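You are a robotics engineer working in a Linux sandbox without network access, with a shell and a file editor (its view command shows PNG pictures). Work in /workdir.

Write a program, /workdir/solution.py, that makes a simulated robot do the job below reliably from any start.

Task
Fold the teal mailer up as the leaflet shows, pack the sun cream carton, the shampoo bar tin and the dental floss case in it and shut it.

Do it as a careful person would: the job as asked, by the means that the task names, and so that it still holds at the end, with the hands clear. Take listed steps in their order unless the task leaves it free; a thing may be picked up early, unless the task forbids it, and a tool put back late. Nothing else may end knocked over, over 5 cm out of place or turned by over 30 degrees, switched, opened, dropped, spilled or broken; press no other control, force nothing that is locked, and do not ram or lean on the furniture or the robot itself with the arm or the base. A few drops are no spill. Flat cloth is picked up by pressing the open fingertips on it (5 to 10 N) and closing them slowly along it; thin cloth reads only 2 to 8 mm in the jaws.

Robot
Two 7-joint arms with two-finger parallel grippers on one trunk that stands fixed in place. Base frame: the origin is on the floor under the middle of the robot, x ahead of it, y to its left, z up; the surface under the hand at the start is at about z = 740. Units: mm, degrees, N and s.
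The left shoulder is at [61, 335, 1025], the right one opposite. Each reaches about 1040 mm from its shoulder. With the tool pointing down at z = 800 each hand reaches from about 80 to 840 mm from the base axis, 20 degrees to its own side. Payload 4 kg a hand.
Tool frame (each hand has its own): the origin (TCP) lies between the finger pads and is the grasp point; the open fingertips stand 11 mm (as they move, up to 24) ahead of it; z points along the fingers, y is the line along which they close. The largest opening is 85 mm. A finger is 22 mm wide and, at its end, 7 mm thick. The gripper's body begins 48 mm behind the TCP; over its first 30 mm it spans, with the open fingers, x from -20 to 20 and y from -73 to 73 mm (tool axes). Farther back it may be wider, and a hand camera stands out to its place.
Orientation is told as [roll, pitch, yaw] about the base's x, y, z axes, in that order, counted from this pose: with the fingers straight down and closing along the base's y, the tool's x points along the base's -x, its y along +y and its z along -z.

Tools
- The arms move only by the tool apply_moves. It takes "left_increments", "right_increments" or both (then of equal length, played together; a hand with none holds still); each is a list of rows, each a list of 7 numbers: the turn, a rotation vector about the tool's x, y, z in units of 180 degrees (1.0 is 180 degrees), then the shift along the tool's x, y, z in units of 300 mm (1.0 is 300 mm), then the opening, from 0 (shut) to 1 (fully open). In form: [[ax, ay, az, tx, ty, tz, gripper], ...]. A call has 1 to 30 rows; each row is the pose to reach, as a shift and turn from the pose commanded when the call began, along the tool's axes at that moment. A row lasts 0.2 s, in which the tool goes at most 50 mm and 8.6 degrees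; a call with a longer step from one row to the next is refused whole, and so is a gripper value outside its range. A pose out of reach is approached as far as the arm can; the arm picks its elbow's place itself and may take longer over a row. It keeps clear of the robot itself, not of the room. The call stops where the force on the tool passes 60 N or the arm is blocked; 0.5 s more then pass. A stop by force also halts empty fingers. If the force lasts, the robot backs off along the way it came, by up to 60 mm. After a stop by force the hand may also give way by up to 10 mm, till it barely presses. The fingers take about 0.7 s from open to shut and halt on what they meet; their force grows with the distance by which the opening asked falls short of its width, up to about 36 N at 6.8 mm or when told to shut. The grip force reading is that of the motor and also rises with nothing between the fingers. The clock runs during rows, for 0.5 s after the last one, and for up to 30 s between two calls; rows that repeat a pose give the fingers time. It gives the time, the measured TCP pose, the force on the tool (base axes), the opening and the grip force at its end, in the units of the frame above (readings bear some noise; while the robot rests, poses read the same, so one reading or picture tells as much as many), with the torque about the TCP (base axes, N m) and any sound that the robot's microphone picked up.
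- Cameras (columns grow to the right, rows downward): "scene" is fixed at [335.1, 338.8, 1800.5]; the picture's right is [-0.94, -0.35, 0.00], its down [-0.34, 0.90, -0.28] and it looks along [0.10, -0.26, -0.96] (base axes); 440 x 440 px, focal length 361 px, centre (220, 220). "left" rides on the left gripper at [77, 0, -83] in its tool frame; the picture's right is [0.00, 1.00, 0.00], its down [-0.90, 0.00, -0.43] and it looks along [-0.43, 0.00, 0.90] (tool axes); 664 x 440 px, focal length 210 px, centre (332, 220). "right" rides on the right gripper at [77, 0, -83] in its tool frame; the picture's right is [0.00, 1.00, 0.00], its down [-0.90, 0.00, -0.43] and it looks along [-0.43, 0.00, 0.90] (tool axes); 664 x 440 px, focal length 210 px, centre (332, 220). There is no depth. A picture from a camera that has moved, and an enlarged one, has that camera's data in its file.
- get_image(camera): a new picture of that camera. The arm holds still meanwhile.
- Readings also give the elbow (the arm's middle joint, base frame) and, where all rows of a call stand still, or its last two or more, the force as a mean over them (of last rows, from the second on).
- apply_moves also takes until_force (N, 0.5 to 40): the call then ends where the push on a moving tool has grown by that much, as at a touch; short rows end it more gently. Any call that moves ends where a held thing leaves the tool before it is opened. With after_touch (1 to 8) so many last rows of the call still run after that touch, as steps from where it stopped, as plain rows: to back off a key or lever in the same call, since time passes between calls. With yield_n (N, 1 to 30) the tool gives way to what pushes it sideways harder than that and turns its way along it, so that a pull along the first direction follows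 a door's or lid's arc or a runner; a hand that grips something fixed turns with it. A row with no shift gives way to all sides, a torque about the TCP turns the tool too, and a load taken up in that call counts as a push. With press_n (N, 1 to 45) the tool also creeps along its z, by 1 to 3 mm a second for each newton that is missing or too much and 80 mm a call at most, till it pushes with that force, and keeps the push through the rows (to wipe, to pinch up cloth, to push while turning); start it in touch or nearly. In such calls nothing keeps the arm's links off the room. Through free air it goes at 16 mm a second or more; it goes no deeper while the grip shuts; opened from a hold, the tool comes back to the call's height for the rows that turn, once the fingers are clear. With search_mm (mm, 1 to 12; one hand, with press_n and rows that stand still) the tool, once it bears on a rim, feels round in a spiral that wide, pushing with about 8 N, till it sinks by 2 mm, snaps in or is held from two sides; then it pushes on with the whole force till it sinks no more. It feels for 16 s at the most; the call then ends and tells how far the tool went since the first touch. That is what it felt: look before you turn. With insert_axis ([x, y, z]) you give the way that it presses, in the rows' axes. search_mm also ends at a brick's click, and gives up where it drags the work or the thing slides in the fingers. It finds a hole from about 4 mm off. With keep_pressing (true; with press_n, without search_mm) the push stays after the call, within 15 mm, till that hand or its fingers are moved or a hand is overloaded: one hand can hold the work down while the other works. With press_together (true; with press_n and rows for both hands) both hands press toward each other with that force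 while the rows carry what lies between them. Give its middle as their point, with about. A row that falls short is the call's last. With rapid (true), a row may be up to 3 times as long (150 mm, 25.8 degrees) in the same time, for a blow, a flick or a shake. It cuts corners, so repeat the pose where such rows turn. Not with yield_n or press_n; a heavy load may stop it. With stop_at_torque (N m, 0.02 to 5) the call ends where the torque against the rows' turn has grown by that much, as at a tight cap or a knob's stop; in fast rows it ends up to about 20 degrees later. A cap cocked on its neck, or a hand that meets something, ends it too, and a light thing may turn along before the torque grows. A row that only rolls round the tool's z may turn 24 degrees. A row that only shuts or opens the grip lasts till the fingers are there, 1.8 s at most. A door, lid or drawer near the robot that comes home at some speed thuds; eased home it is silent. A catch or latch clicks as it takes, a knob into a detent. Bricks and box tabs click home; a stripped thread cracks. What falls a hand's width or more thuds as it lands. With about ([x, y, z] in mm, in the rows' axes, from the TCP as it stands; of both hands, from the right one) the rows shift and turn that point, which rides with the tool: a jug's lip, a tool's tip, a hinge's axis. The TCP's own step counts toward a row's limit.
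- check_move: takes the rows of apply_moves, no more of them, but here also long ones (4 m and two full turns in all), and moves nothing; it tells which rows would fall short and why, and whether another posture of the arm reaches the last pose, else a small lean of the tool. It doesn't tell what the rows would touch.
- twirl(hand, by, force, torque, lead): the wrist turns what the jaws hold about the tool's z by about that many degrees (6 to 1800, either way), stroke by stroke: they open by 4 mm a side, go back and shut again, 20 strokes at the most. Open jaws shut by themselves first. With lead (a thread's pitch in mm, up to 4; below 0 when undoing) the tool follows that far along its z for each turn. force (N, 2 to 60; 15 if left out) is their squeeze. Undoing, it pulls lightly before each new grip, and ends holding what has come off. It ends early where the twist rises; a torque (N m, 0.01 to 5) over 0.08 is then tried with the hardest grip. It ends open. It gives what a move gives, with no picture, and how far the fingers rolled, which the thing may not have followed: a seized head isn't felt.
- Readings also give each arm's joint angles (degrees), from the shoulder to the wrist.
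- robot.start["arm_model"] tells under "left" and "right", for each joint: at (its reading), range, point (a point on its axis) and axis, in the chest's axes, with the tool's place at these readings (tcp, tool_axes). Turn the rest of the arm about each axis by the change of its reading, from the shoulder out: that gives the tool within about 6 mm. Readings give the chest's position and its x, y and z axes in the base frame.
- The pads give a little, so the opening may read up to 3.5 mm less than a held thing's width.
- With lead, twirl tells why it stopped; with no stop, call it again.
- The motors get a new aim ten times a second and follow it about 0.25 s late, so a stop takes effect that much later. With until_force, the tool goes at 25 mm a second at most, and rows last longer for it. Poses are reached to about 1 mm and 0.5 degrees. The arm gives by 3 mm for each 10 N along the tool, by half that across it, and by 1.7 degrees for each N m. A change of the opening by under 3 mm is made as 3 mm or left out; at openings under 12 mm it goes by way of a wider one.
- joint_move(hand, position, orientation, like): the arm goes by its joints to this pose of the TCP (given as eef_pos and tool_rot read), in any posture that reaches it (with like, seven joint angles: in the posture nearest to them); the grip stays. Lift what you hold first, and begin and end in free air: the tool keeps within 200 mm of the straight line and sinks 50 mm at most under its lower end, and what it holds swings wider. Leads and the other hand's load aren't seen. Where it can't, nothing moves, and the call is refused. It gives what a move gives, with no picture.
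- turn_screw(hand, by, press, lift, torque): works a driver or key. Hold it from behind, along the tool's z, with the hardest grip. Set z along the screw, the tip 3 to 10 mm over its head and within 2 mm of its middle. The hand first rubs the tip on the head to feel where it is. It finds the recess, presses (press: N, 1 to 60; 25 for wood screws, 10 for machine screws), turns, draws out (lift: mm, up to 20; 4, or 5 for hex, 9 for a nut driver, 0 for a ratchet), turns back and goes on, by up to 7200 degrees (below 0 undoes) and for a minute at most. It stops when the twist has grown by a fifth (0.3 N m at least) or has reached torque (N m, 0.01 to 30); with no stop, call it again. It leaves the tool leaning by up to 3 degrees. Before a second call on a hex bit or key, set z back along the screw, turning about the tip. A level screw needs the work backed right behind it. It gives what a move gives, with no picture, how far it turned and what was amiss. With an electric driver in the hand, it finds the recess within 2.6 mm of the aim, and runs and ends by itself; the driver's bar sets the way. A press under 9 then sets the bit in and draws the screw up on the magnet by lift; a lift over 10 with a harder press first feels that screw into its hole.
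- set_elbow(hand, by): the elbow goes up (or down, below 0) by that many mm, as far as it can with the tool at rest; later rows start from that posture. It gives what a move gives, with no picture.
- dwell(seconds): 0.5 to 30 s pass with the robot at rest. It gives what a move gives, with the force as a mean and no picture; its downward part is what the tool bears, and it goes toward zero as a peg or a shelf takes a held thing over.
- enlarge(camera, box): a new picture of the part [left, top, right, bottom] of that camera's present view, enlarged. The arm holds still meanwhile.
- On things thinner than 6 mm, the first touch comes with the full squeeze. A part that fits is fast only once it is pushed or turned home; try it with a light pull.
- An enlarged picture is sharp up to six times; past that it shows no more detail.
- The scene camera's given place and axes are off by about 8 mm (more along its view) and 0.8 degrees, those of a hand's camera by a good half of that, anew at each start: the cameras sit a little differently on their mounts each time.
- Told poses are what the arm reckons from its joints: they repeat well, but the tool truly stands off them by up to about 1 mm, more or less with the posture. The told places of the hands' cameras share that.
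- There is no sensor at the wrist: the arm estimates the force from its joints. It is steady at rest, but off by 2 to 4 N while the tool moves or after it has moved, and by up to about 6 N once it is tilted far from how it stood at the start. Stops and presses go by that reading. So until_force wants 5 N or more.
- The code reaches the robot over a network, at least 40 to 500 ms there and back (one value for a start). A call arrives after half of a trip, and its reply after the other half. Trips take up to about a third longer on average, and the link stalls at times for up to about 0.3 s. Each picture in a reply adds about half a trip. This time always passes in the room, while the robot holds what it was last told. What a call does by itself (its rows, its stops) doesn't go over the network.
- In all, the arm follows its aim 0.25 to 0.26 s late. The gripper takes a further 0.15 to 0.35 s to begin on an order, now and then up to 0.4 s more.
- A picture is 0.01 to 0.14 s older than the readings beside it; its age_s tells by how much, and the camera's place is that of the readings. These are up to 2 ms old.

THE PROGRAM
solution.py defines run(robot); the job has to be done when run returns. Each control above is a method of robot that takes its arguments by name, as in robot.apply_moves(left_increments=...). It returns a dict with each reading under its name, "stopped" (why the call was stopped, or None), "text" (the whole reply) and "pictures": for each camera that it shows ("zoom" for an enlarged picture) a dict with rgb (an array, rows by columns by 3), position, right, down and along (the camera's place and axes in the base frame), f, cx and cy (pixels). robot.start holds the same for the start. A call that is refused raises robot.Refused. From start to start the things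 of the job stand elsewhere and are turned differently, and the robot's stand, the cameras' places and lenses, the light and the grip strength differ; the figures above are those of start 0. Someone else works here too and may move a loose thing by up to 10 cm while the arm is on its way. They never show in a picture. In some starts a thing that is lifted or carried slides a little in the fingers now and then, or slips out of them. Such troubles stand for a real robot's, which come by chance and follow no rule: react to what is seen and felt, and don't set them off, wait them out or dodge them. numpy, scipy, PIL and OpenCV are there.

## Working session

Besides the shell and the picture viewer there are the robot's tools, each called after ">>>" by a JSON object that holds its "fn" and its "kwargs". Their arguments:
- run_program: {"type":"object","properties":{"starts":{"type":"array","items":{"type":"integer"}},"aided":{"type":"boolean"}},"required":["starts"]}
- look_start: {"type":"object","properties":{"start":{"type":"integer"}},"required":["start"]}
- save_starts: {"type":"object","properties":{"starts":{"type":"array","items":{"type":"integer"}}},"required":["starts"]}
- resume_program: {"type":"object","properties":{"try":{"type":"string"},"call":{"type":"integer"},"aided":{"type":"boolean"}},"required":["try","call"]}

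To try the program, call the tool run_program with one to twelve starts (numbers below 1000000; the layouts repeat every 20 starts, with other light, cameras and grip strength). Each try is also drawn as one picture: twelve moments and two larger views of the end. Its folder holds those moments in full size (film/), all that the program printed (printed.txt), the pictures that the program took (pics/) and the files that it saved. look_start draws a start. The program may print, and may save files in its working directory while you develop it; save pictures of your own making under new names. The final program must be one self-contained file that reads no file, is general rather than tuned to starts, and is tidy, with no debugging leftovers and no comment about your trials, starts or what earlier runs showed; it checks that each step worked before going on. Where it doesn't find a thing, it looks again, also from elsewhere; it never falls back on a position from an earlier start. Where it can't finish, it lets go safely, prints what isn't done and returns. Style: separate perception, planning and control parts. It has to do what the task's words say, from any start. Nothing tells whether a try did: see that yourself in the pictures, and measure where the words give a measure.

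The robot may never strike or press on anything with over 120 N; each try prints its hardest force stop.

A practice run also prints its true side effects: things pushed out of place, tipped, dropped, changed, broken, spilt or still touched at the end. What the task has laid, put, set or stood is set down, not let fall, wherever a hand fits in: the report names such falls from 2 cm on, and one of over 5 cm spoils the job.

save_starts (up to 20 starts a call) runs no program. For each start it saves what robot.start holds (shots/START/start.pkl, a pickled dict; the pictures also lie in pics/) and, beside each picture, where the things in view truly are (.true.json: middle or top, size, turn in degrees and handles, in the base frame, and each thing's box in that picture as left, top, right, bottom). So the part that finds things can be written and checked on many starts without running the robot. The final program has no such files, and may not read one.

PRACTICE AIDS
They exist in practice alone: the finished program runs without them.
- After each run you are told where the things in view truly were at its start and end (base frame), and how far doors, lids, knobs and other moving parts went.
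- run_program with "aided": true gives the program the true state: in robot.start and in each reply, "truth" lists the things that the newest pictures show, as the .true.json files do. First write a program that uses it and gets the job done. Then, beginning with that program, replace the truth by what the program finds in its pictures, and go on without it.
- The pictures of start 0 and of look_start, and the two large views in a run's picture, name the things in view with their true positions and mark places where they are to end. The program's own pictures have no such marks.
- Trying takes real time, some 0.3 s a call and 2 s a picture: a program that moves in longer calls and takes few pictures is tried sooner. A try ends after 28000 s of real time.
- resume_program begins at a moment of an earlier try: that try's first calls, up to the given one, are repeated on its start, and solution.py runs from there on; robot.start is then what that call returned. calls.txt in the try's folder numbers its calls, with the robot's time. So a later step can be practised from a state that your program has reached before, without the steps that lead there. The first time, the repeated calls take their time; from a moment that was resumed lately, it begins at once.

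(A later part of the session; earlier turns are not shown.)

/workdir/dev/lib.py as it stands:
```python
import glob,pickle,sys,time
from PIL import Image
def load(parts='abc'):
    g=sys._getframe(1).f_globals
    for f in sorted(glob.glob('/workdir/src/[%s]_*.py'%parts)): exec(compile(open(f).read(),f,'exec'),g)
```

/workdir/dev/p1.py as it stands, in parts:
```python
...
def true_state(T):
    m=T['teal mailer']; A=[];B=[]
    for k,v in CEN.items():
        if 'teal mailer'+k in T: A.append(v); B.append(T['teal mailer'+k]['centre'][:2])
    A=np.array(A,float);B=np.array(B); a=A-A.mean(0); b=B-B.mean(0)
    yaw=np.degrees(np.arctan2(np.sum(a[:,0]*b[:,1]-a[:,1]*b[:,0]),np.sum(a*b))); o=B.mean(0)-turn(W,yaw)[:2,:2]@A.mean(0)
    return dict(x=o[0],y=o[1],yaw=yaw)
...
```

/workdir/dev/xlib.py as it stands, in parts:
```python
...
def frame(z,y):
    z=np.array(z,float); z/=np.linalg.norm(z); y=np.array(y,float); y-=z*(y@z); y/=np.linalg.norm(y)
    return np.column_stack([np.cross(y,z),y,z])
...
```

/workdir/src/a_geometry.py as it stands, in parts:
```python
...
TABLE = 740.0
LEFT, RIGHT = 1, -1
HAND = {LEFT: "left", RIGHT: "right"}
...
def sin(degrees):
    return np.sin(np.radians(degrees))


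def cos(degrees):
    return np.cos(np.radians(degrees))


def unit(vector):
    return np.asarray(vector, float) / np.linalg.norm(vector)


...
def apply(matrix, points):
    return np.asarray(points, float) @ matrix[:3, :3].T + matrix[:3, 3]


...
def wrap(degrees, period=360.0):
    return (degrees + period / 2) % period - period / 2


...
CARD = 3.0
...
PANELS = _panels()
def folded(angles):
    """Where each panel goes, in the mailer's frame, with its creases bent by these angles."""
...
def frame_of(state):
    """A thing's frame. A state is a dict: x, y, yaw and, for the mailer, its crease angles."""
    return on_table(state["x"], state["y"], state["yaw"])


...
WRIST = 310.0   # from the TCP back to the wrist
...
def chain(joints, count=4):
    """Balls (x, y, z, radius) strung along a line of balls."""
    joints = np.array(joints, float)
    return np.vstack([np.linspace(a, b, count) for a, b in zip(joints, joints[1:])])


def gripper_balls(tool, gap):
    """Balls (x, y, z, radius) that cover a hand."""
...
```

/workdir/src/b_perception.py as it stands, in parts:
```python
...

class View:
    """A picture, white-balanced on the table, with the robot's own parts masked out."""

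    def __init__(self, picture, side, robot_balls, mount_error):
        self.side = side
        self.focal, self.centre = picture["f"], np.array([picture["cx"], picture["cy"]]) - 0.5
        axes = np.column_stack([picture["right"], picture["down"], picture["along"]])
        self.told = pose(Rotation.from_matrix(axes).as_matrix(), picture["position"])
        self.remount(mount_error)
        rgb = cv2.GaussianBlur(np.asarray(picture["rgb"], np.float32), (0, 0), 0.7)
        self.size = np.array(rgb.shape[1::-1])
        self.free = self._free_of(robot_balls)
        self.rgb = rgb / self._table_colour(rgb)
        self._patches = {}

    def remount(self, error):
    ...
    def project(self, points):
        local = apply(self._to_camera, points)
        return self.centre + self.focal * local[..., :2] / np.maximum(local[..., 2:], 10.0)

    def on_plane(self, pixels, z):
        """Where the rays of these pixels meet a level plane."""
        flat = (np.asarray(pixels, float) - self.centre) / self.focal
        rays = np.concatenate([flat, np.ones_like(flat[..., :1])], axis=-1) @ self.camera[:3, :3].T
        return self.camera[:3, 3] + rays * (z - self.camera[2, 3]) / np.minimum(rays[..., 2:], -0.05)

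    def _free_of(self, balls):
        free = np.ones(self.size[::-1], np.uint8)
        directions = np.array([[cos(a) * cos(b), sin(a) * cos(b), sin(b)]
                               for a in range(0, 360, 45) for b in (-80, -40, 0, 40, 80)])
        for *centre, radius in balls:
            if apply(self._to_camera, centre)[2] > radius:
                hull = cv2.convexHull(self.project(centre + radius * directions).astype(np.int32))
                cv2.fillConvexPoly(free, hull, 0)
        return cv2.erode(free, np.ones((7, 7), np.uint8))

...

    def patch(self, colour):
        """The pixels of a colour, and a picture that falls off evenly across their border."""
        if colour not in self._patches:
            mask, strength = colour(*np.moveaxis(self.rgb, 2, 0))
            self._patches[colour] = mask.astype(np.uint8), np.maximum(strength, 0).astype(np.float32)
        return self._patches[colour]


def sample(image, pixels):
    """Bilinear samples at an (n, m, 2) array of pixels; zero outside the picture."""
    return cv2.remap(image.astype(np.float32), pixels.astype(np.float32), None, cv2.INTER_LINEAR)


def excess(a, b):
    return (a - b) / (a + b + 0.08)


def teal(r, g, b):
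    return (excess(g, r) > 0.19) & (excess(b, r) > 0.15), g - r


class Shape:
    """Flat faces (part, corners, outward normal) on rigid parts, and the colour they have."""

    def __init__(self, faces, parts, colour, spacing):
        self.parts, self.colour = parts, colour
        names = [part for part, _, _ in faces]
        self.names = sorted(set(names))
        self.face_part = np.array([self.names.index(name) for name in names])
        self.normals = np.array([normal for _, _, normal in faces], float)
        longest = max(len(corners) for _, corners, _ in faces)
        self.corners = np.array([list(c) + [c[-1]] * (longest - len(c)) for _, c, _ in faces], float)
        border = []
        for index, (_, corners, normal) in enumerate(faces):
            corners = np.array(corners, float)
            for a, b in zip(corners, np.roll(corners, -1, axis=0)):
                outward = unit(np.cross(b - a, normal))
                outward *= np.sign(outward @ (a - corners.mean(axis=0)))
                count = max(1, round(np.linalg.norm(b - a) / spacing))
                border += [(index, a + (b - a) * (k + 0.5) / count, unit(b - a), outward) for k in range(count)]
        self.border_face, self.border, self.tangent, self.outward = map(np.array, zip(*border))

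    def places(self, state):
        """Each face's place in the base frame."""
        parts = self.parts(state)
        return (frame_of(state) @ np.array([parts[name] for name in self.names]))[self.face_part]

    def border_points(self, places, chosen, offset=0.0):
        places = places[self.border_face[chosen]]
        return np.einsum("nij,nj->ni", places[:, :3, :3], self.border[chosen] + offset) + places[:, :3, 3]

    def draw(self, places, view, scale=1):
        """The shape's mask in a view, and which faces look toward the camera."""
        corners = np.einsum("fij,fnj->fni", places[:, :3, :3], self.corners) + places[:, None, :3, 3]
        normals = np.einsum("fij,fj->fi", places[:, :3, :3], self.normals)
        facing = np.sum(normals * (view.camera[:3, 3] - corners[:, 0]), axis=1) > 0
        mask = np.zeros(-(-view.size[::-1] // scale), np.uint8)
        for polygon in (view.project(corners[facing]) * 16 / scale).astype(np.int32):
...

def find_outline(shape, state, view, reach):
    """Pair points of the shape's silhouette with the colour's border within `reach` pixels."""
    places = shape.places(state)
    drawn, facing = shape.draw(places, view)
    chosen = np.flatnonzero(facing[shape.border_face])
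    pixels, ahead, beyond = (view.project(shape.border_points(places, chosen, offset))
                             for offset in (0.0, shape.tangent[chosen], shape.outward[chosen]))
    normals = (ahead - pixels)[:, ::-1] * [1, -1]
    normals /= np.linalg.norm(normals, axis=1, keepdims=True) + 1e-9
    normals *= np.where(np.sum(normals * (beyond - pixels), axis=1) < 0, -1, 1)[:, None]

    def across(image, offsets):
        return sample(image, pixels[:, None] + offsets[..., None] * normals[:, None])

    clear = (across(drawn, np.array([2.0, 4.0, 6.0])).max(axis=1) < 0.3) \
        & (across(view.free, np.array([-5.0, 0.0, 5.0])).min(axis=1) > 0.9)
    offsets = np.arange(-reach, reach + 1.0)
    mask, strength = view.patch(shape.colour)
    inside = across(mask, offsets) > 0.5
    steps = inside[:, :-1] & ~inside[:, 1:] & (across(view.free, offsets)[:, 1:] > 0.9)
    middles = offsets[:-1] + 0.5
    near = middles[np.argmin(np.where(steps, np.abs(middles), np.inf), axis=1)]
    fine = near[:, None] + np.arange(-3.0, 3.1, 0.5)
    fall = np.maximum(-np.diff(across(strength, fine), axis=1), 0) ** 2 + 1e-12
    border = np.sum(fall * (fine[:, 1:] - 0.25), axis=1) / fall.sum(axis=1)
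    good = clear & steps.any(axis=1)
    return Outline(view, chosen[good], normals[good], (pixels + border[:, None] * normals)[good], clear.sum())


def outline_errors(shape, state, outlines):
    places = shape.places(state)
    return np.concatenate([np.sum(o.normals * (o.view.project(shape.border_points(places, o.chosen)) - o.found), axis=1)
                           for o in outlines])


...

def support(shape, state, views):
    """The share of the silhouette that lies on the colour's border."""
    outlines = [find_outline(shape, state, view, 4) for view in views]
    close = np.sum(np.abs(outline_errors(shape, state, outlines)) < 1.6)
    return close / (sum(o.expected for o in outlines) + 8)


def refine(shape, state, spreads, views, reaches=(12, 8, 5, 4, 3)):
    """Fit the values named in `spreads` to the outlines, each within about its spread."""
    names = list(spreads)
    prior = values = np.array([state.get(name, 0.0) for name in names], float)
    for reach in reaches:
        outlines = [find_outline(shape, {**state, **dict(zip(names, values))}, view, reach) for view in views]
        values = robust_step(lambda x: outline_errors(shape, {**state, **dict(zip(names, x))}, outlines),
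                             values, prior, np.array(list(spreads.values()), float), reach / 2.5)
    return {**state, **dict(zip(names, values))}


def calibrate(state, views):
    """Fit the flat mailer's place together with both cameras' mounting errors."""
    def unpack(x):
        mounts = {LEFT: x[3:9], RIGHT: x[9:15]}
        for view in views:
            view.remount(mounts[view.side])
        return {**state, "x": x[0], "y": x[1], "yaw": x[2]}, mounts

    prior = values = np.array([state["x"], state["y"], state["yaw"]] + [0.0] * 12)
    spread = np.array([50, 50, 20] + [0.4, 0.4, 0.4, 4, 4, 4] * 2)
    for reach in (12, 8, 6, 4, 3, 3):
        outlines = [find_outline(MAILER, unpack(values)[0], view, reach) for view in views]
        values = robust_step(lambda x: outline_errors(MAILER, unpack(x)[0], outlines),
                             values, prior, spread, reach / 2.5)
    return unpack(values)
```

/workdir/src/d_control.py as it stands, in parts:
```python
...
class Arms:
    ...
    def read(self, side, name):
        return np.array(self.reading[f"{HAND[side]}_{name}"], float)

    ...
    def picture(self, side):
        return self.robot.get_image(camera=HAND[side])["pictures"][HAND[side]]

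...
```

View /tmp/m.png

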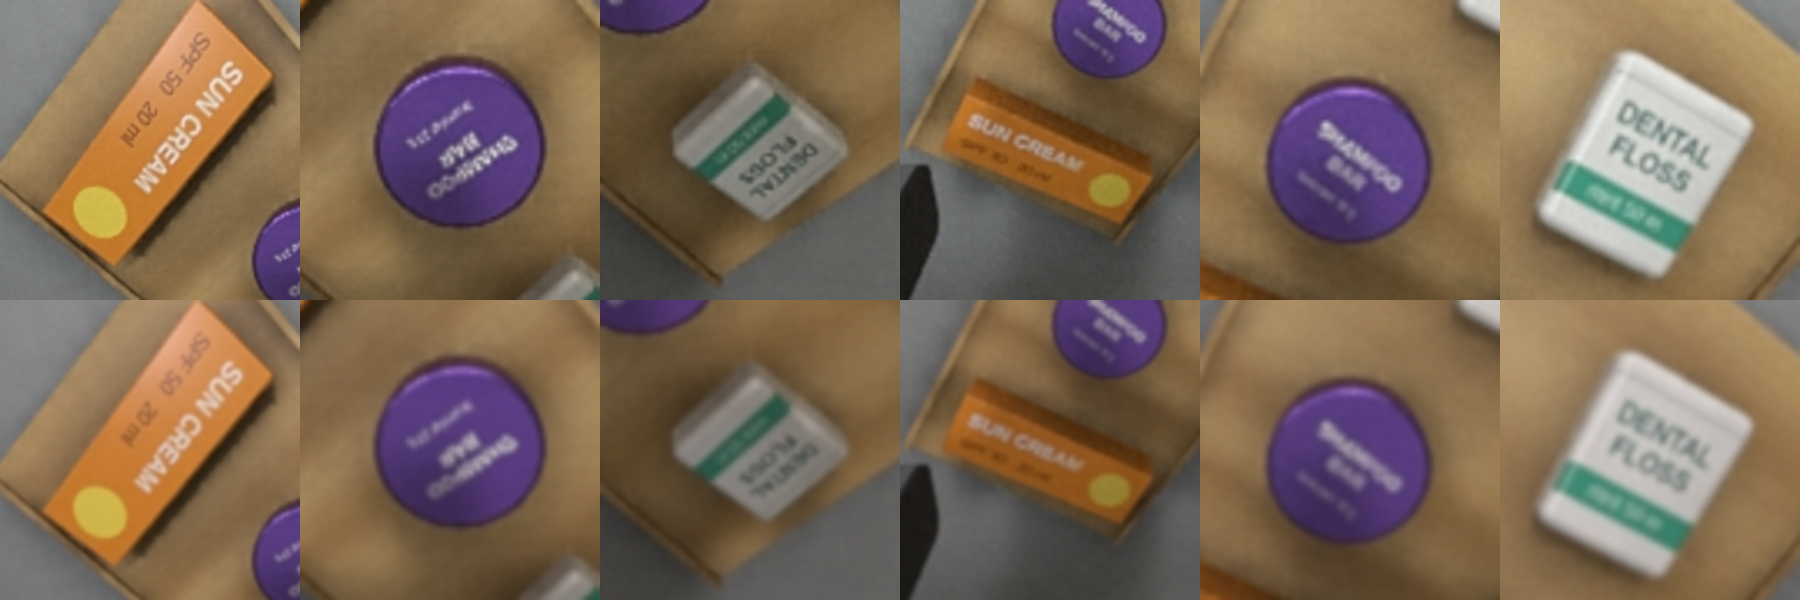

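```bash
cd /workdir/src; python3 - <<'E'
s=open('b_perception.py').read()
head=s[:s.index('def teal(')]
head=head.replace("""        self._patches = {}
""","""        mask, strength = teal(*np.moveaxis(self.rgb, 2, 0))
        self.teal, self.teal_strength = mask.astype(np.uint8), np.maximum(strength, 0)
        self.votes = cv2.resize((2.0 * self.teal - 1) * self.free, tuple(self.size // COARSE),
                                interpolation=cv2.INTER_AREA)
""")
head=head[:head.index("\n    def patch(")]+head[head.index("\n\ndef sample("):]
head=head.replace('class View:','COARSE = 4   # pixels to a cell in the coarse search\n\n\nclass View:')
head=head.replace("""        for *centre, radius in balls:
            if apply(self._to_camera, centre)[2] > radius:
                hull""","""        for ball in balls:
            centre, radius = ball[:3], ball[3]
            if apply(self._to_camera, centre)[2] > radius:
                hull""")
s=head+'''def teal(r, g, b):
    """Which pixels are teal, and a measure of it that falls off evenly across their border."""
    return (excess(g, r) > 0.19) & (excess(b, r) > 0.15), g - r


def patches(mask, least):
    """The outer contours of a mask's patches that cover at least so many pixels."""
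    contours, _ = cv2.findContours(mask.astype(np.uint8), cv2.RETR_EXTERNAL, cv2.CHAIN_APPROX_NONE)
    return [contour[:, 0] for contour in contours if cv2.contourArea(contour) >= least]


# ---- The mailer -----------------------------------------------------------------------

class Silhouette:
    """Both teal faces of every panel, with points along their borders."""

    def __init__(self, spacing=7.0):
        faces = [(index, np.array([(u, v, w) for u, v in panel.outline], float), normal)
                 for index, panel in enumerate(PANELS.values()) for w, normal in ((0, -W), (CARD, W))]
        self.panel = np.array([index for index, _, _ in faces])
        self.normals = np.array([normal for _, _, normal in faces])
        longest = max(len(corners) for _, corners, _ in faces)
        self.corners = np.array([np.pad(c, ((0, longest - len(c)), (0, 0)), "edge") for _, c, _ in faces])
        border = []
        for face, (_, corners, normal) in enumerate(faces):
            for a, b in zip(corners, np.roll(corners, -1, axis=0)):
                outward = unit(np.cross(b - a, normal))
                outward *= np.sign(outward @ (a - corners.mean(axis=0)))
                count = max(1, round(np.linalg.norm(b - a) / spacing))
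                border += [(face, a + (b - a) * (k + 0.5) / count, unit(b - a), outward) for k in range(count)]
        self.border_face, self.border, self.tangent, self.outward = map(np.array, zip(*border))

    def places(self, state):
        """Each face's place in the base frame."""
        return (frame_of(state) @ np.array(list(folded(state).values())))[self.panel]

    def border_points(self, places, chosen=slice(None), offset=0.0):
        places = places[self.border_face[chosen]]
        return np.einsum("nij,nj->ni", places[:, :3, :3], self.border[chosen] + offset) + places[:, :3, 3]

    def draw(self, places, view, scale=1):
        """The mailer's mask in a view, and which faces look toward the camera."""
        corners = np.einsum("fij,fnj->fni", places[:, :3, :3], self.corners) + places[:, None, :3, 3]
        normals = np.einsum("fij,fj->fi", places[:, :3, :3], self.normals)
        facing = np.sum(normals * (view.camera[:3, 3] - corners[:, 0]), axis=1) > 0
        mask = np.zeros(view.size[::-1] // scale, np.uint8)
        for polygon in (((view.project(corners[facing]) + 0.5) / scale - 0.5) * 16).astype(np.int32):
            cv2.fillConvexPoly(mask, polygon, 1, shift=4)
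        return mask, facing


MAILER = Silhouette()
Outline = namedtuple("Outline", "view chosen normals found expected")


'''+s[s.index('def find_outline('):]
for a,b in (("find_outline(shape, ","find_outline("),("find_outline(MAILER, ","find_outline("),("outline_errors(shape, ","outline_errors("),("outline_errors(MAILER, ","outline_errors("),("support(shape, ","support("),("refine(shape, ","refine("),("shape.","MAILER."),("the shape's silhouette with the colour's border","the model's silhouette with the teal border"),("the colour's border","the teal border"),
  ("    mask, strength = view.patch(MAILER.colour)\n",""),("across(mask, offsets)","across(view.teal, offsets)"),("across(strength, fine)","across(view.teal_strength, fine)")):
    assert a in s,a; s=s.replace(a,b)
s+='''

def overlap(state, views):
    """Teal cells that the model covers, less the others that it covers."""
    places = MAILER.places(state)
    return sum(view.votes[MAILER.draw(places, view, COARSE)[0] > 0].sum() for view in views)


def slide_into_place(state, views, strides=(32, 16, 8)):
    """Shift and turn the model, in ever shorter strides, while its overlap grows."""
    best = overlap(state, views)
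    for stride in strides:
        for _ in range(8):
            trials = [{**state, name: state[name] + sign * size}
                      for name, size in (("x", stride), ("y", stride), ("yaw", stride / 3)) for sign in (1, -1)]
            scores = [overlap(trial, views) for trial in trials]
            if max(scores) <= best:
                break
            best, state = max(scores), trials[int(np.argmax(scores))]
    return state


def swing_into_place(state, creases, views):
    """Give each of these creases the angle that overlaps best, if that is clearly another."""
    for name in creases:
        trials = [{**state, name: float(angle)} for angle in range(-30, 121, 10)]
        scores = [overlap(trial, views) for trial in trials]
        if max(scores) > overlap(state, views) + 10:
            state = trials[int(np.argmax(scores))]
    return state


def fit_mailer(state, views, doubtful=()):
    """The mailer's state and its support, starting from a guess; `doubtful` creases may be far off."""
    spreads = {"x": 30, "y": 30, "yaw": 10}
    spreads.update({name: 3 for name in PANELS if state.get(name)})
    spreads.update({name: 8 for name in doubtful})
    rough = state
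    for _ in range(2 if doubtful else 1):
        rough = swing_into_place(slide_into_place(rough, views), doubtful, views)
    fits = [refine(start, spreads, views) for start in (state, rough)]
    supports = [support(fit, views) for fit in fits]
    best = int(supports[1] > supports[0] + 0.01)
    return fits[best], supports[best]


def find_mailer(state, views, doubtful=()):
    """Like fit_mailer, but from any place: starts at each view's largest teal patch."""
    starts = []
    for view in views:
        found = patches(view.teal & view.free, 1500)
        if found:
            middle = view.on_plane(max(found, key=cv2.contourArea), TABLE + 20).mean(axis=0)
            starts += [{**state, "x": middle[0] - 60 * cos(yaw), "y": middle[1] - 60 * sin(yaw), "yaw": float(yaw)}
                       for yaw in range(-150, 181, 30)]
    if not starts:
        return state, 0.0
    starts.sort(key=lambda start: -overlap(start, views))
    rough = max((slide_into_place(start, views) for start in starts[:4]), key=lambda s: overlap(s, views))
    return fit_mailer(rough, views, doubtful)


def find_table_edge(views, y):
    """The x of the table's front edge near this y: where the grey top ends in something darker."""
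    xs, found = np.arange(420.0, 150.0, -1.0), []
    lines = np.stack(np.broadcast_arrays(xs, y + np.arange(-400.0, 401.0, 10.0)[:, None], TABLE), axis=-1)
    for view in views:
        pixels = view.project(lines)
        for rgb, free in zip(sample(view.rgb, pixels), sample(view.free, pixels)):
            light = rgb.min(axis=1)
            grey = (light > 0.85 * rgb.max(axis=1)) & (light > 0.45)
            for i in np.flatnonzero(grey[12:-12] & (light[18:-6] < 0.6 * light[12:-12])) + 12:
                if grey[i - 12:i].all() and free[i - 12:i + 12].min() > 0.9 and rgb[i + 9, 1] < 0.7 * light[i]:
                    fall = np.maximum(-np.diff(light[i - 2:i + 12]), 0) ** 2
                    found.append(fall @ (xs[i - 2:i + 11] - 0.5) / fall.sum())
                    break
    found = np.array(found)
    agreeing = max((found[np.abs(found - x) < 4] for x in found), key=len, default=[])
    return float(np.median(agreeing)) if len(agreeing) >= 20 else None


# ---- The things to pack ---------------------------------------------------------------

BOARD = 6.0   # height of the board's floor


def purple(r, g, b):
    return excess(b, g)


def orange(r, g, b):
    return excess(r, g) * (g > b)


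def white(r, g, b):
    """Whiteness; the green band across the floss case, unlike larger teal patches, counts as white."""
    green = (excess(g, r) > 0.08).astype(np.uint8)
    _, labels, stats, _ = cv2.connectedComponentsWithStats(green)
    band = (green > 0) & (stats[labels, cv2.CC_STAT_AREA] < 1200)
    light = np.minimum(np.minimum(r, g), b)
    return np.where(band, cv2.dilate(light, np.ones((11, 11))), light)


# size: length, width, height; levels: thresholds on its colour; contrast: how far that stands out
Item = namedtuple("Item", "name size round colour levels contrast")
TIN = Item("shampoo bar tin", (53, 53, 19), True, purple, (0.08, 0.13, 0.18, 0.23), 0.12)
FLOSS = Item("dental floss case", (50, 44, 17), False, white, 0.35 * 1.13 ** np.arange(14), 0.14)
CARTON = Item("sun cream carton", (105, 36, 21), False, orange, (0.09, 0.12, 0.145, 0.17, 0.195, 0.22), 0.05)

# centre: x, y; heading: of its long side; size: as it lies; floor: height of what it lies on
Sighting = namedtuple("Sighting", "centre heading size floor misfit")


def floor_height(colours):
    """The height of what a thing lies on, told by the colours around it."""
    r, g, b = colours.T
    if np.mean(teal(r, g, b)[0]) > 0.5:
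        return CARD
    return BOARD if np.mean(excess(r, b) > 0.12) > 0.5 else 0.0


def sight_item(item, view):
    """All patches that have the item's colour and the size of one of its faces, best first."""
    strength = item.colour(*np.moveaxis(view.rgb, 2, 0))
    length, width, height = item.size
    ways_to_lie = ((length, width, height, 0.0), (length, height, width, 0.15), (width, height, length, 0.25))
    sightings = []
    for level in item.levels:
        mask = cv2.morphologyEx((strength > level).astype(np.uint8) & view.free, cv2.MORPH_OPEN, np.ones((3, 3)))
        for contour in patches(mask, 120):
            hull = cv2.convexHull(contour)[:, 0]
            if cv2.contourArea(hull) > 30000:
                continue
            inside = cv2.fillConvexPoly(np.zeros_like(mask), hull, 1)
            ring = cv2.dilate(inside, np.ones((11, 11))) > cv2.dilate(inside, np.ones((5, 5)))
            if np.median(strength[inside > 0]) - np.median(strength[ring]) < item.contrast:
                continue
            floor = floor_height(view.rgb[ring])
            for *size, oddness in ways_to_lie:
                outline = view.on_plane(hull, TABLE + floor + size[2])[:, :2].astype(np.float32)
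                centre, (a, b), angle = cv2.minAreaRect(outline)
                fill = cv2.contourArea(outline) / (a * b) / (np.pi / 4 if item.round and not oddness else 1)
                misfit = abs(np.log(max(a, b) / size[0])) + abs(np.log(min(a, b) / size[1])) + abs(1 - fill) + oddness
                sightings.append(Sighting(np.array(centre), angle + 90 * (b > a), tuple(size), floor, misfit))
    return sorted((s for s in sightings if s.misfit < 0.65), key=lambda s: s.misfit)


class Eyes:
    """Takes pictures with the hands' cameras and keeps their calibration."""

    SHOULDER = {LEFT: (61, 335, 1025), RIGHT: (61, -335, 1025)}

    def __init__(self, arms):
        self.arms = arms
        self.mounts = {side: np.zeros(6) for side in HAND}

    def view(self, side):
        balls = []
        for arm in HAND:
            tool = self.arms.tool(arm)
            joints = [self.SHOULDER[arm], self.arms.read(arm, "elbow"), apply(tool, -WRIST * W)]
            balls += [gripper_balls(tool, self.arms.width(arm)), chain([(*p, 58) for p in joints], 8)]
        return View(self.arms.picture(side), side, np.vstack(balls), self.mounts[side])
'''
open('b_perception.py','w').write(s)
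E
cd ../dev; cat > p3.py <<'E'
from p1 import *
for f in sorted(glob.glob('/workdir/runs/034*/rec.pkl')):
    rec,T=pickle.load(open(f,'rb')); ts=true_state(T); t0=time.time()
    views=[View(p,s,balls(rd),np.zeros(6)) for tag,s,p,rd in rec if tag=='cal']
    st,q=find_mailer({},views); t1=time.time(); st,m=calibrate(st,views); print(q,np.array([st[k]-ts[k] for k in ts]),support(st,views),t1-t0,find_table_edge(views,st['y']),[find_table_edge([v],st['y']) for v in views],time.time()-t1)
    for tag,s,p,rd in rec[-2:]:
        v=View(p,s,balls(rd),m[s])
        for it in (TIN,FLOSS,CARTON):
            t0=time.time(); S=sight_item(it,v); t=T[it.name]; a=S[0]
            print(' ',it.name,a.centre-t['centre'][:2],round(wrap(a.heading-t['yaw'],90),1),a.size,a.floor,round(a.misfit,2),'others',[(b.centre.round(),round(b.misfit,2)) for b in S if np.linalg.norm(b.centre-a.centre)>20][:2],round(time.time()-t0,2))
# uncalibrated start pictures of all layouts
import json
for s in range(20):
    st=pickle.load(open(f'/workdir/shots/{s}/start.pkl','rb')); T={}
    for f in glob.glob(f'/workdir/shots/{s}/pics/*.true.json'):
        for t in json.load(open(f))['things']: T[t['name']]=t
    views=[View(st['pictures'][HAND[k]],k,balls(st),np.zeros(6)) for k in HAND]; ts=true_state(T); e,q=find_mailer({},views); o=[]
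    for it in (TIN,FLOSS,CARTON):
        S=sight_item(it,views[1]); o.append((round(np.linalg.norm(S[0].centre-T[it.name]['centre'][:2])),round(float(S[0].misfit),2),S[0].floor,sum(np.linalg.norm(b.centre-S[0].centre)>25 for b in S).item()) if S else None)
    print(s,round(q,2),np.array([e[k]-ts[k] for k in ts]).round(),o)
E
OMP_NUM_THREADS=1 python3 p3.py
```

```text
0.6991269308260577 [-0.48 -0.22 -0.24] 0.9563758389261745 0.448777437210083 262.12702322499104 [261.45425712927295, 262.88121530309365, 262.46764055059134, None, 261.04740015898494, 259.9283187050547] 0.1655876636505127
  shampoo bar tin [-0.34 -0.13] 24.5 (53, 53, 19) 6.0 0.06 others [] 0.0
  dental floss case [-2.12  0.88] 0.9 (50, 44, 17) 6.0 0.06 others [] 0.04
  sun cream carton [1.92 0.31] -1.4 (105, 36, 21) 6.0 0.17 others [] 0.01
  shampoo bar tin [-0.8   0.97] -35.7 (53, 53, 19) 6.0 0.06 others [(array([ 306., -795.]), np.float64(0.55)), (array([ 306., -795.]), np.float64(0.65))] 0.01
  dental floss case [-2.36  1.97] -0.2 (50, 44, 17) 6.0 0.08 others [(array([ 324., -748.]), np.float64(0.41)), (array([ 324., -746.]), np.float64(0.54))] 0.03
  sun cream carton [1.11 0.08] -1.2 (105, 36, 21) 6.0 0.15 others [(array([ 419., -388.]), np.float64(0.58))] 0.01
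0.3720472440944882 [-0.36 -0.41  0.14] 0.9712418300653595 0.4237844944000244 262.3150355466968 [261.94075522126684, 262.3228081458283, 261.6241564944234, 263.65282741801445, 262.83198261549353, 263.52605788882295] 0.1617445945739746
  shampoo bar tin [-0.53 -0.06] -34.9 (53, 53, 19) 6.0 0.08 others [] 0.0
  dental floss case [-1.55 -0.07] -2.9 (50, 44, 17) 6.0 0.08 others [] 0.03
  sun cream carton [1.16 1.76] -1.7 (105, 36, 21) 6.0 0.19 others [(array([254.,  59.]), np.float64(0.51))] 0.01
  shampoo bar tin [-0.08  0.35] 39.5 (53, 53, 19) 6.0 0.06 others [] 0.01
  dental floss case [-1.3  -0.84] -0.0 (50, 44, 17) 6.0 0.05 others [(array([ 315., -649.]), np.float64(0.54))] 0.03
  sun cream carton [1.95 5.23] 0.0 (105, 36, 21) 6.0 0.31 others [] 0.01
0 0.64 [ 1. -1.  0.] [(8, 0.04, 6.0, 0), (8, 0.05, 6.0, 0), (8, 0.18, 6.0, 0)]
1 0.61 [-12.  -1.  -0.] [(14, 0.09, 6.0, 0), (14, 0.08, 6.0, 1), (13, 0.05, 6.0, 0)]
2 0.73 [ 0. -0. -0.] [(3, 0.1, 6.0, 0), (3, 0.11, 6.0, 0), (3, 0.17, 6.0, 0)]
3 0.65 [ 1. -3. -0.] [(7, 0.03, 6.0, 0), (8, 0.06, 6.0, 0), (6, 0.22, 6.0, 0)]
4 0.95 [2. 2. 0.] [(4, 0.09, 6.0, 0), (5, 0.06, 6.0, 2), (3, 0.07, 6.0, 0)]
5 0.55 [-1.  5.  0.] [(6, 0.08, 6.0, 0), (7, 0.06, 6.0, 0), (5, 0.11, 6.0, 0)]
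6 0.56 [ 4. -4.  0.] [(5, 0.06, 6.0, 0), (6, 0.05, 6.0, 5), None]
7 0.51 [-3.  4. -1.] [(3, 0.06, 6.0, 0), (4, 0.06, 6.0, 2), (5, 0.1, 6.0, 0)]
8 0.35 [-2. -1. -1.] [(5, 0.1, 6.0, 0), (8, 0.07, 6.0, 0), (1, 0.11, 6.0, 0)]
9 0.86 [-1. -0.  0.] [(3, 0.09, 6.0, 0), (2, 0.04, 6.0, 1), (6, 0.23, 6.0, 0)]
10 0.74 [1. 1. 0.] [(1, 0.04, 6.0, 0), (2, 0.06, 6.0, 0), (3, 0.22, 6.0, 0)]
11 0.41 [3. 7. 0.] [(6, 0.11, 6.0, 0), (5, 0.06, 6.0, 1), (8, 0.12, 6.0, 2)]
12 0.34 [-1. -1.  0.] [(4, 0.1, 6.0, 0), (6, 0.09, 6.0, 1), (3, 0.22, 6.0, 3)]
13 0.55 [-6. -6.  1.] [(6, 0.06, 6.0, 0), (6, 0.05, 6.0, 2), (6, 0.32, 6.0, 0)]
14 0.78 [-1. -4. -0.] [(2, 0.12, 6.0, 0), (2, 0.06, 6.0, 1), (4, 0.08, 6.0, 0)]
15 0.62 [ 1. -2. -0.] [(7, 0.06, 6.0, 0), (8, 0.08, 6.0, 1), (7, 0.26, 6.0, 0)]
16 0.58 [ 8. -4. -0.] [(5, 0.1, 6.0, 0), (6, 0.1, 6.0, 1), (5, 0.31, 6.0, 0)]
17 0.71 [-2.  4.  0.] [(5, 0.1, 6.0, 0), (5, 0.08, 6.0, 1), (3, 0.12, 6.0, 0)]
18 0.55 [-0. -1. -0.] [(10, 0.1, 6.0, 0), (9, 0.07, 6.0, 6), (11, 0.17, 6.0, 0)]
19 0.66 [ 9.  2. -0.] [(5, 0.04, 6.0, 0), (5, 0.06, 6.0, 1), (18, 0.58, 6.0, 0)]
```

```bash
cd /workdir && ls && ls dev src && cat src/a_geometry.py
```

```text
dev
pics
runs
shots
solution.py
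src
start0
dev:
e1.py
e10.py
e11.py
e12.py
e13.py
e14.py
e15.py
e16.py
e17.py
e18.py
e2.py
e3.py
e4.py
e5.py
e6.py
e7.py
e8.py
e9.py
edge.py
gortho.py
kin.py
kin2.py
lg.sh
lib.py
lv.py
mk.sh
mock.py
model.py
mont.py
ortho.py
p1.py
p2.py
p3.py
q.txt
st.py
st2.py
t1.py
x1.py
xlib.py

src:
a_geometry.py
b_perception.py
c_plan.py
d_control.py
"""Fold a flat roll-end mailer, pack three toiletries in it and shut it.

Units are mm, degrees and newtons; poses are 4x4 matrices. The mailer's frame lies on the
table under the middle of its floor panel: u points toward the lid, v to the left, w up.
`side` is +1 for the left and -1 for the right, of the robot and of the mailer alike.

The parts are: geometry and models, perception, planning (hand paths), control, the job.
"""
import re
from collections import namedtuple

import cv2
import numpy as np
from scipy.spatial.transform import Rotation

# ======================================================================================
# Geometry and models
# ======================================================================================

TABLE = 740.0
LEFT, RIGHT = 1, -1
HAND = {LEFT: "left", RIGHT: "right"}
U, V, W = np.eye(3)
TOOL_AT_REST = np.diag([-1.0, 1.0, -1.0])


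def sin(degrees):
    return np.sin(np.radians(degrees))


def cos(degrees):
    return np.cos(np.radians(degrees))


def unit(vector):
    return np.asarray(vector, float) / np.linalg.norm(vector)


def pose(rotation=np.eye(3), position=(0, 0, 0)):
    matrix = np.eye(4)
    matrix[:3, :3], matrix[:3, 3] = rotation, position
    return matrix


def shift(*offset):
    return pose(position=offset)


def turn(axis, degrees, about=(0, 0, 0)):
    """Rotation about a unit axis through a point."""
    x, y, z = axis
    cross = np.array([[0, -z, y], [z, 0, -x], [-y, x, 0]])
    rotation = np.eye(3) + sin(degrees) * cross + (1 - cos(degrees)) * cross @ cross
    return pose(rotation, about - rotation @ about)


def on_table(x, y, yaw):
    return shift(x, y, TABLE) @ turn(W, yaw)


def apply(matrix, points):
    return np.asarray(points, float) @ matrix[:3, :3].T + matrix[:3, 3]


def inverse(matrix):
    return np.linalg.inv(matrix)


def wrap(degrees, period=360.0):
    return (degrees + period / 2) % period - period / 2


# ---- The mailer: panels of 3 mm card, as they lie in the flat blank -------------------

CARD = 3.0
HALF_DEPTH = 66.5    # u of the front and back creases
HALF_WIDTH = 108.5   # v of the side creases
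FRONT_EDGE = 139.3   # -u of the front wall's free edge
LID_CREASE = 138.7
TUCK_CREASE = 268.6
WING_CREASE = 97.3
SIDE_EDGE = 258.7    # v of the inner walls' free edges

Panel = namedtuple("Panel", "parent crease axis outline")


def flap(name, side):
    return HAND[side] + " " + name


def _panels():
    def both_sides(half):
        return half + [(u, -v) for u, v in reversed(half)]

    panels = {
        "floor": Panel(None, None, None, both_sides([(-HALF_DEPTH, HALF_WIDTH), (HALF_DEPTH, HALF_WIDTH)])),
        "front": Panel("floor", -HALF_DEPTH * U, V, both_sides([(-FRONT_EDGE, 105), (-HALF_DEPTH, 105)])),
        "back": Panel("floor", HALF_DEPTH * U, -V, both_sides([(HALF_DEPTH, 105), (LID_CREASE, 105)])),
        "lid": Panel("back", LID_CREASE * U, -V, both_sides([(LID_CREASE, 97.3), (TUCK_CREASE, 97.3)])),
        "tuck": Panel("lid", TUCK_CREASE * U, -V,
                      both_sides([(TUCK_CREASE, 92), (319, 92), (331, 83.5), (335.3, 72)])),
    }
    ear = [(71, 105), (137, 105), (133.5, 145), (120.5, 166.8), (71, 166.8)]
    flaps = {
        "back ear": ("back", 105, ear),
        "front ear": ("front", 105, [(-u, v) for u, v in ear]),
        "outer wall": ("floor", HALF_WIDTH, [(-69.5, HALF_WIDTH), (69.5, HALF_WIDTH), (69.5, 181.4), (-69.5, 181.4)]),
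        "wall top": ("outer wall", 181.4, [(-63, 181.4), (63, 181.4), (63, 188.6), (-63, 188.6)]),
        "inner wall": ("wall top", 188.6, [(-63, 188.6), (63, 188.6), (60, SIDE_EDGE), (-60, SIDE_EDGE)]),
        "wing": ("lid", WING_CREASE, [(141, WING_CREASE), (262.5, WING_CREASE), (239.3, 160.3), (197, 160.3),
                                      (177, 149), (162, 135), (148, 116)]),
    }
    for side in HAND:
        for name, (parent, crease, outline) in flaps.items():
            panels[flap(name, side)] = Panel(flap(parent, side) if parent in flaps else parent,
                                             side * crease * V, side * U, [(u, side * v) for u, v in outline])
    return panels


PANELS = _panels()


def folded(angles):
    """Where each panel goes, in the mailer's frame, with its creases bent by these angles."""
    places = {}
    for name, panel in PANELS.items():
        place = places.get(panel.parent, np.eye(4))
        if angles.get(name):
            place = place @ turn(panel.axis, angles[name], panel.crease + CARD / 2 * W)
        places[name] = place
    return places


def frame_of(state):
    """A thing's frame. A state is a dict: x, y, yaw and, for the mailer, its crease angles."""
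    return on_table(state["x"], state["y"], state["yaw"])


# ---- The gripper ----------------------------------------------------------------------

OPEN = 85.0
HALF_FINGER = 11.0
WRIST = 310.0   # from the TCP back to the wrist


def tip_reach(gap):
    """How far the fingertips stand ahead of the TCP at this opening."""
    return np.sqrt(57.15 ** 2 - (gap / 2 - 5.2) ** 2) - 32.9


def chain(joints, count=4):
    """Balls (x, y, z, radius) strung along a line of balls."""
    joints = np.array(joints, float)
    return np.vstack([np.linspace(a, b, count) for a, b in zip(joints, joints[1:])])


def gripper_balls(tool, gap):
    """Balls (x, y, z, radius) that cover a hand."""
    half, tip = gap / 2, tip_reach(gap)
    balls = [chain([(0, 0, -80, 36), (0, 0, -160, 47), (0, 0, -WRIST, 47)], 5),
             chain([(50, 0, -100, 18), (82, 0, -100, 18)], 2), chain([(58, -28, -155, 24), (58, 28, -155, 24)], 3)]
    for s in (1, -1):
        balls.append(chain([(0, s * (half + 3.5), tip - 8, 11), (0, s * (half + 6), tip - 35, 12),
                            (0, s * (half + 22), tip - 50, 17), (0, s * (56 + gap / 7), -65 - gap / 3.2, 17)]))
        balls.append(chain([(0, s * (half + 6), tip - 40, 17), (0, s * 13, -62, 18)]))
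    balls = np.vstack(balls)
    balls[:, :3] = apply(tool, balls[:, :3])
    return balls
```

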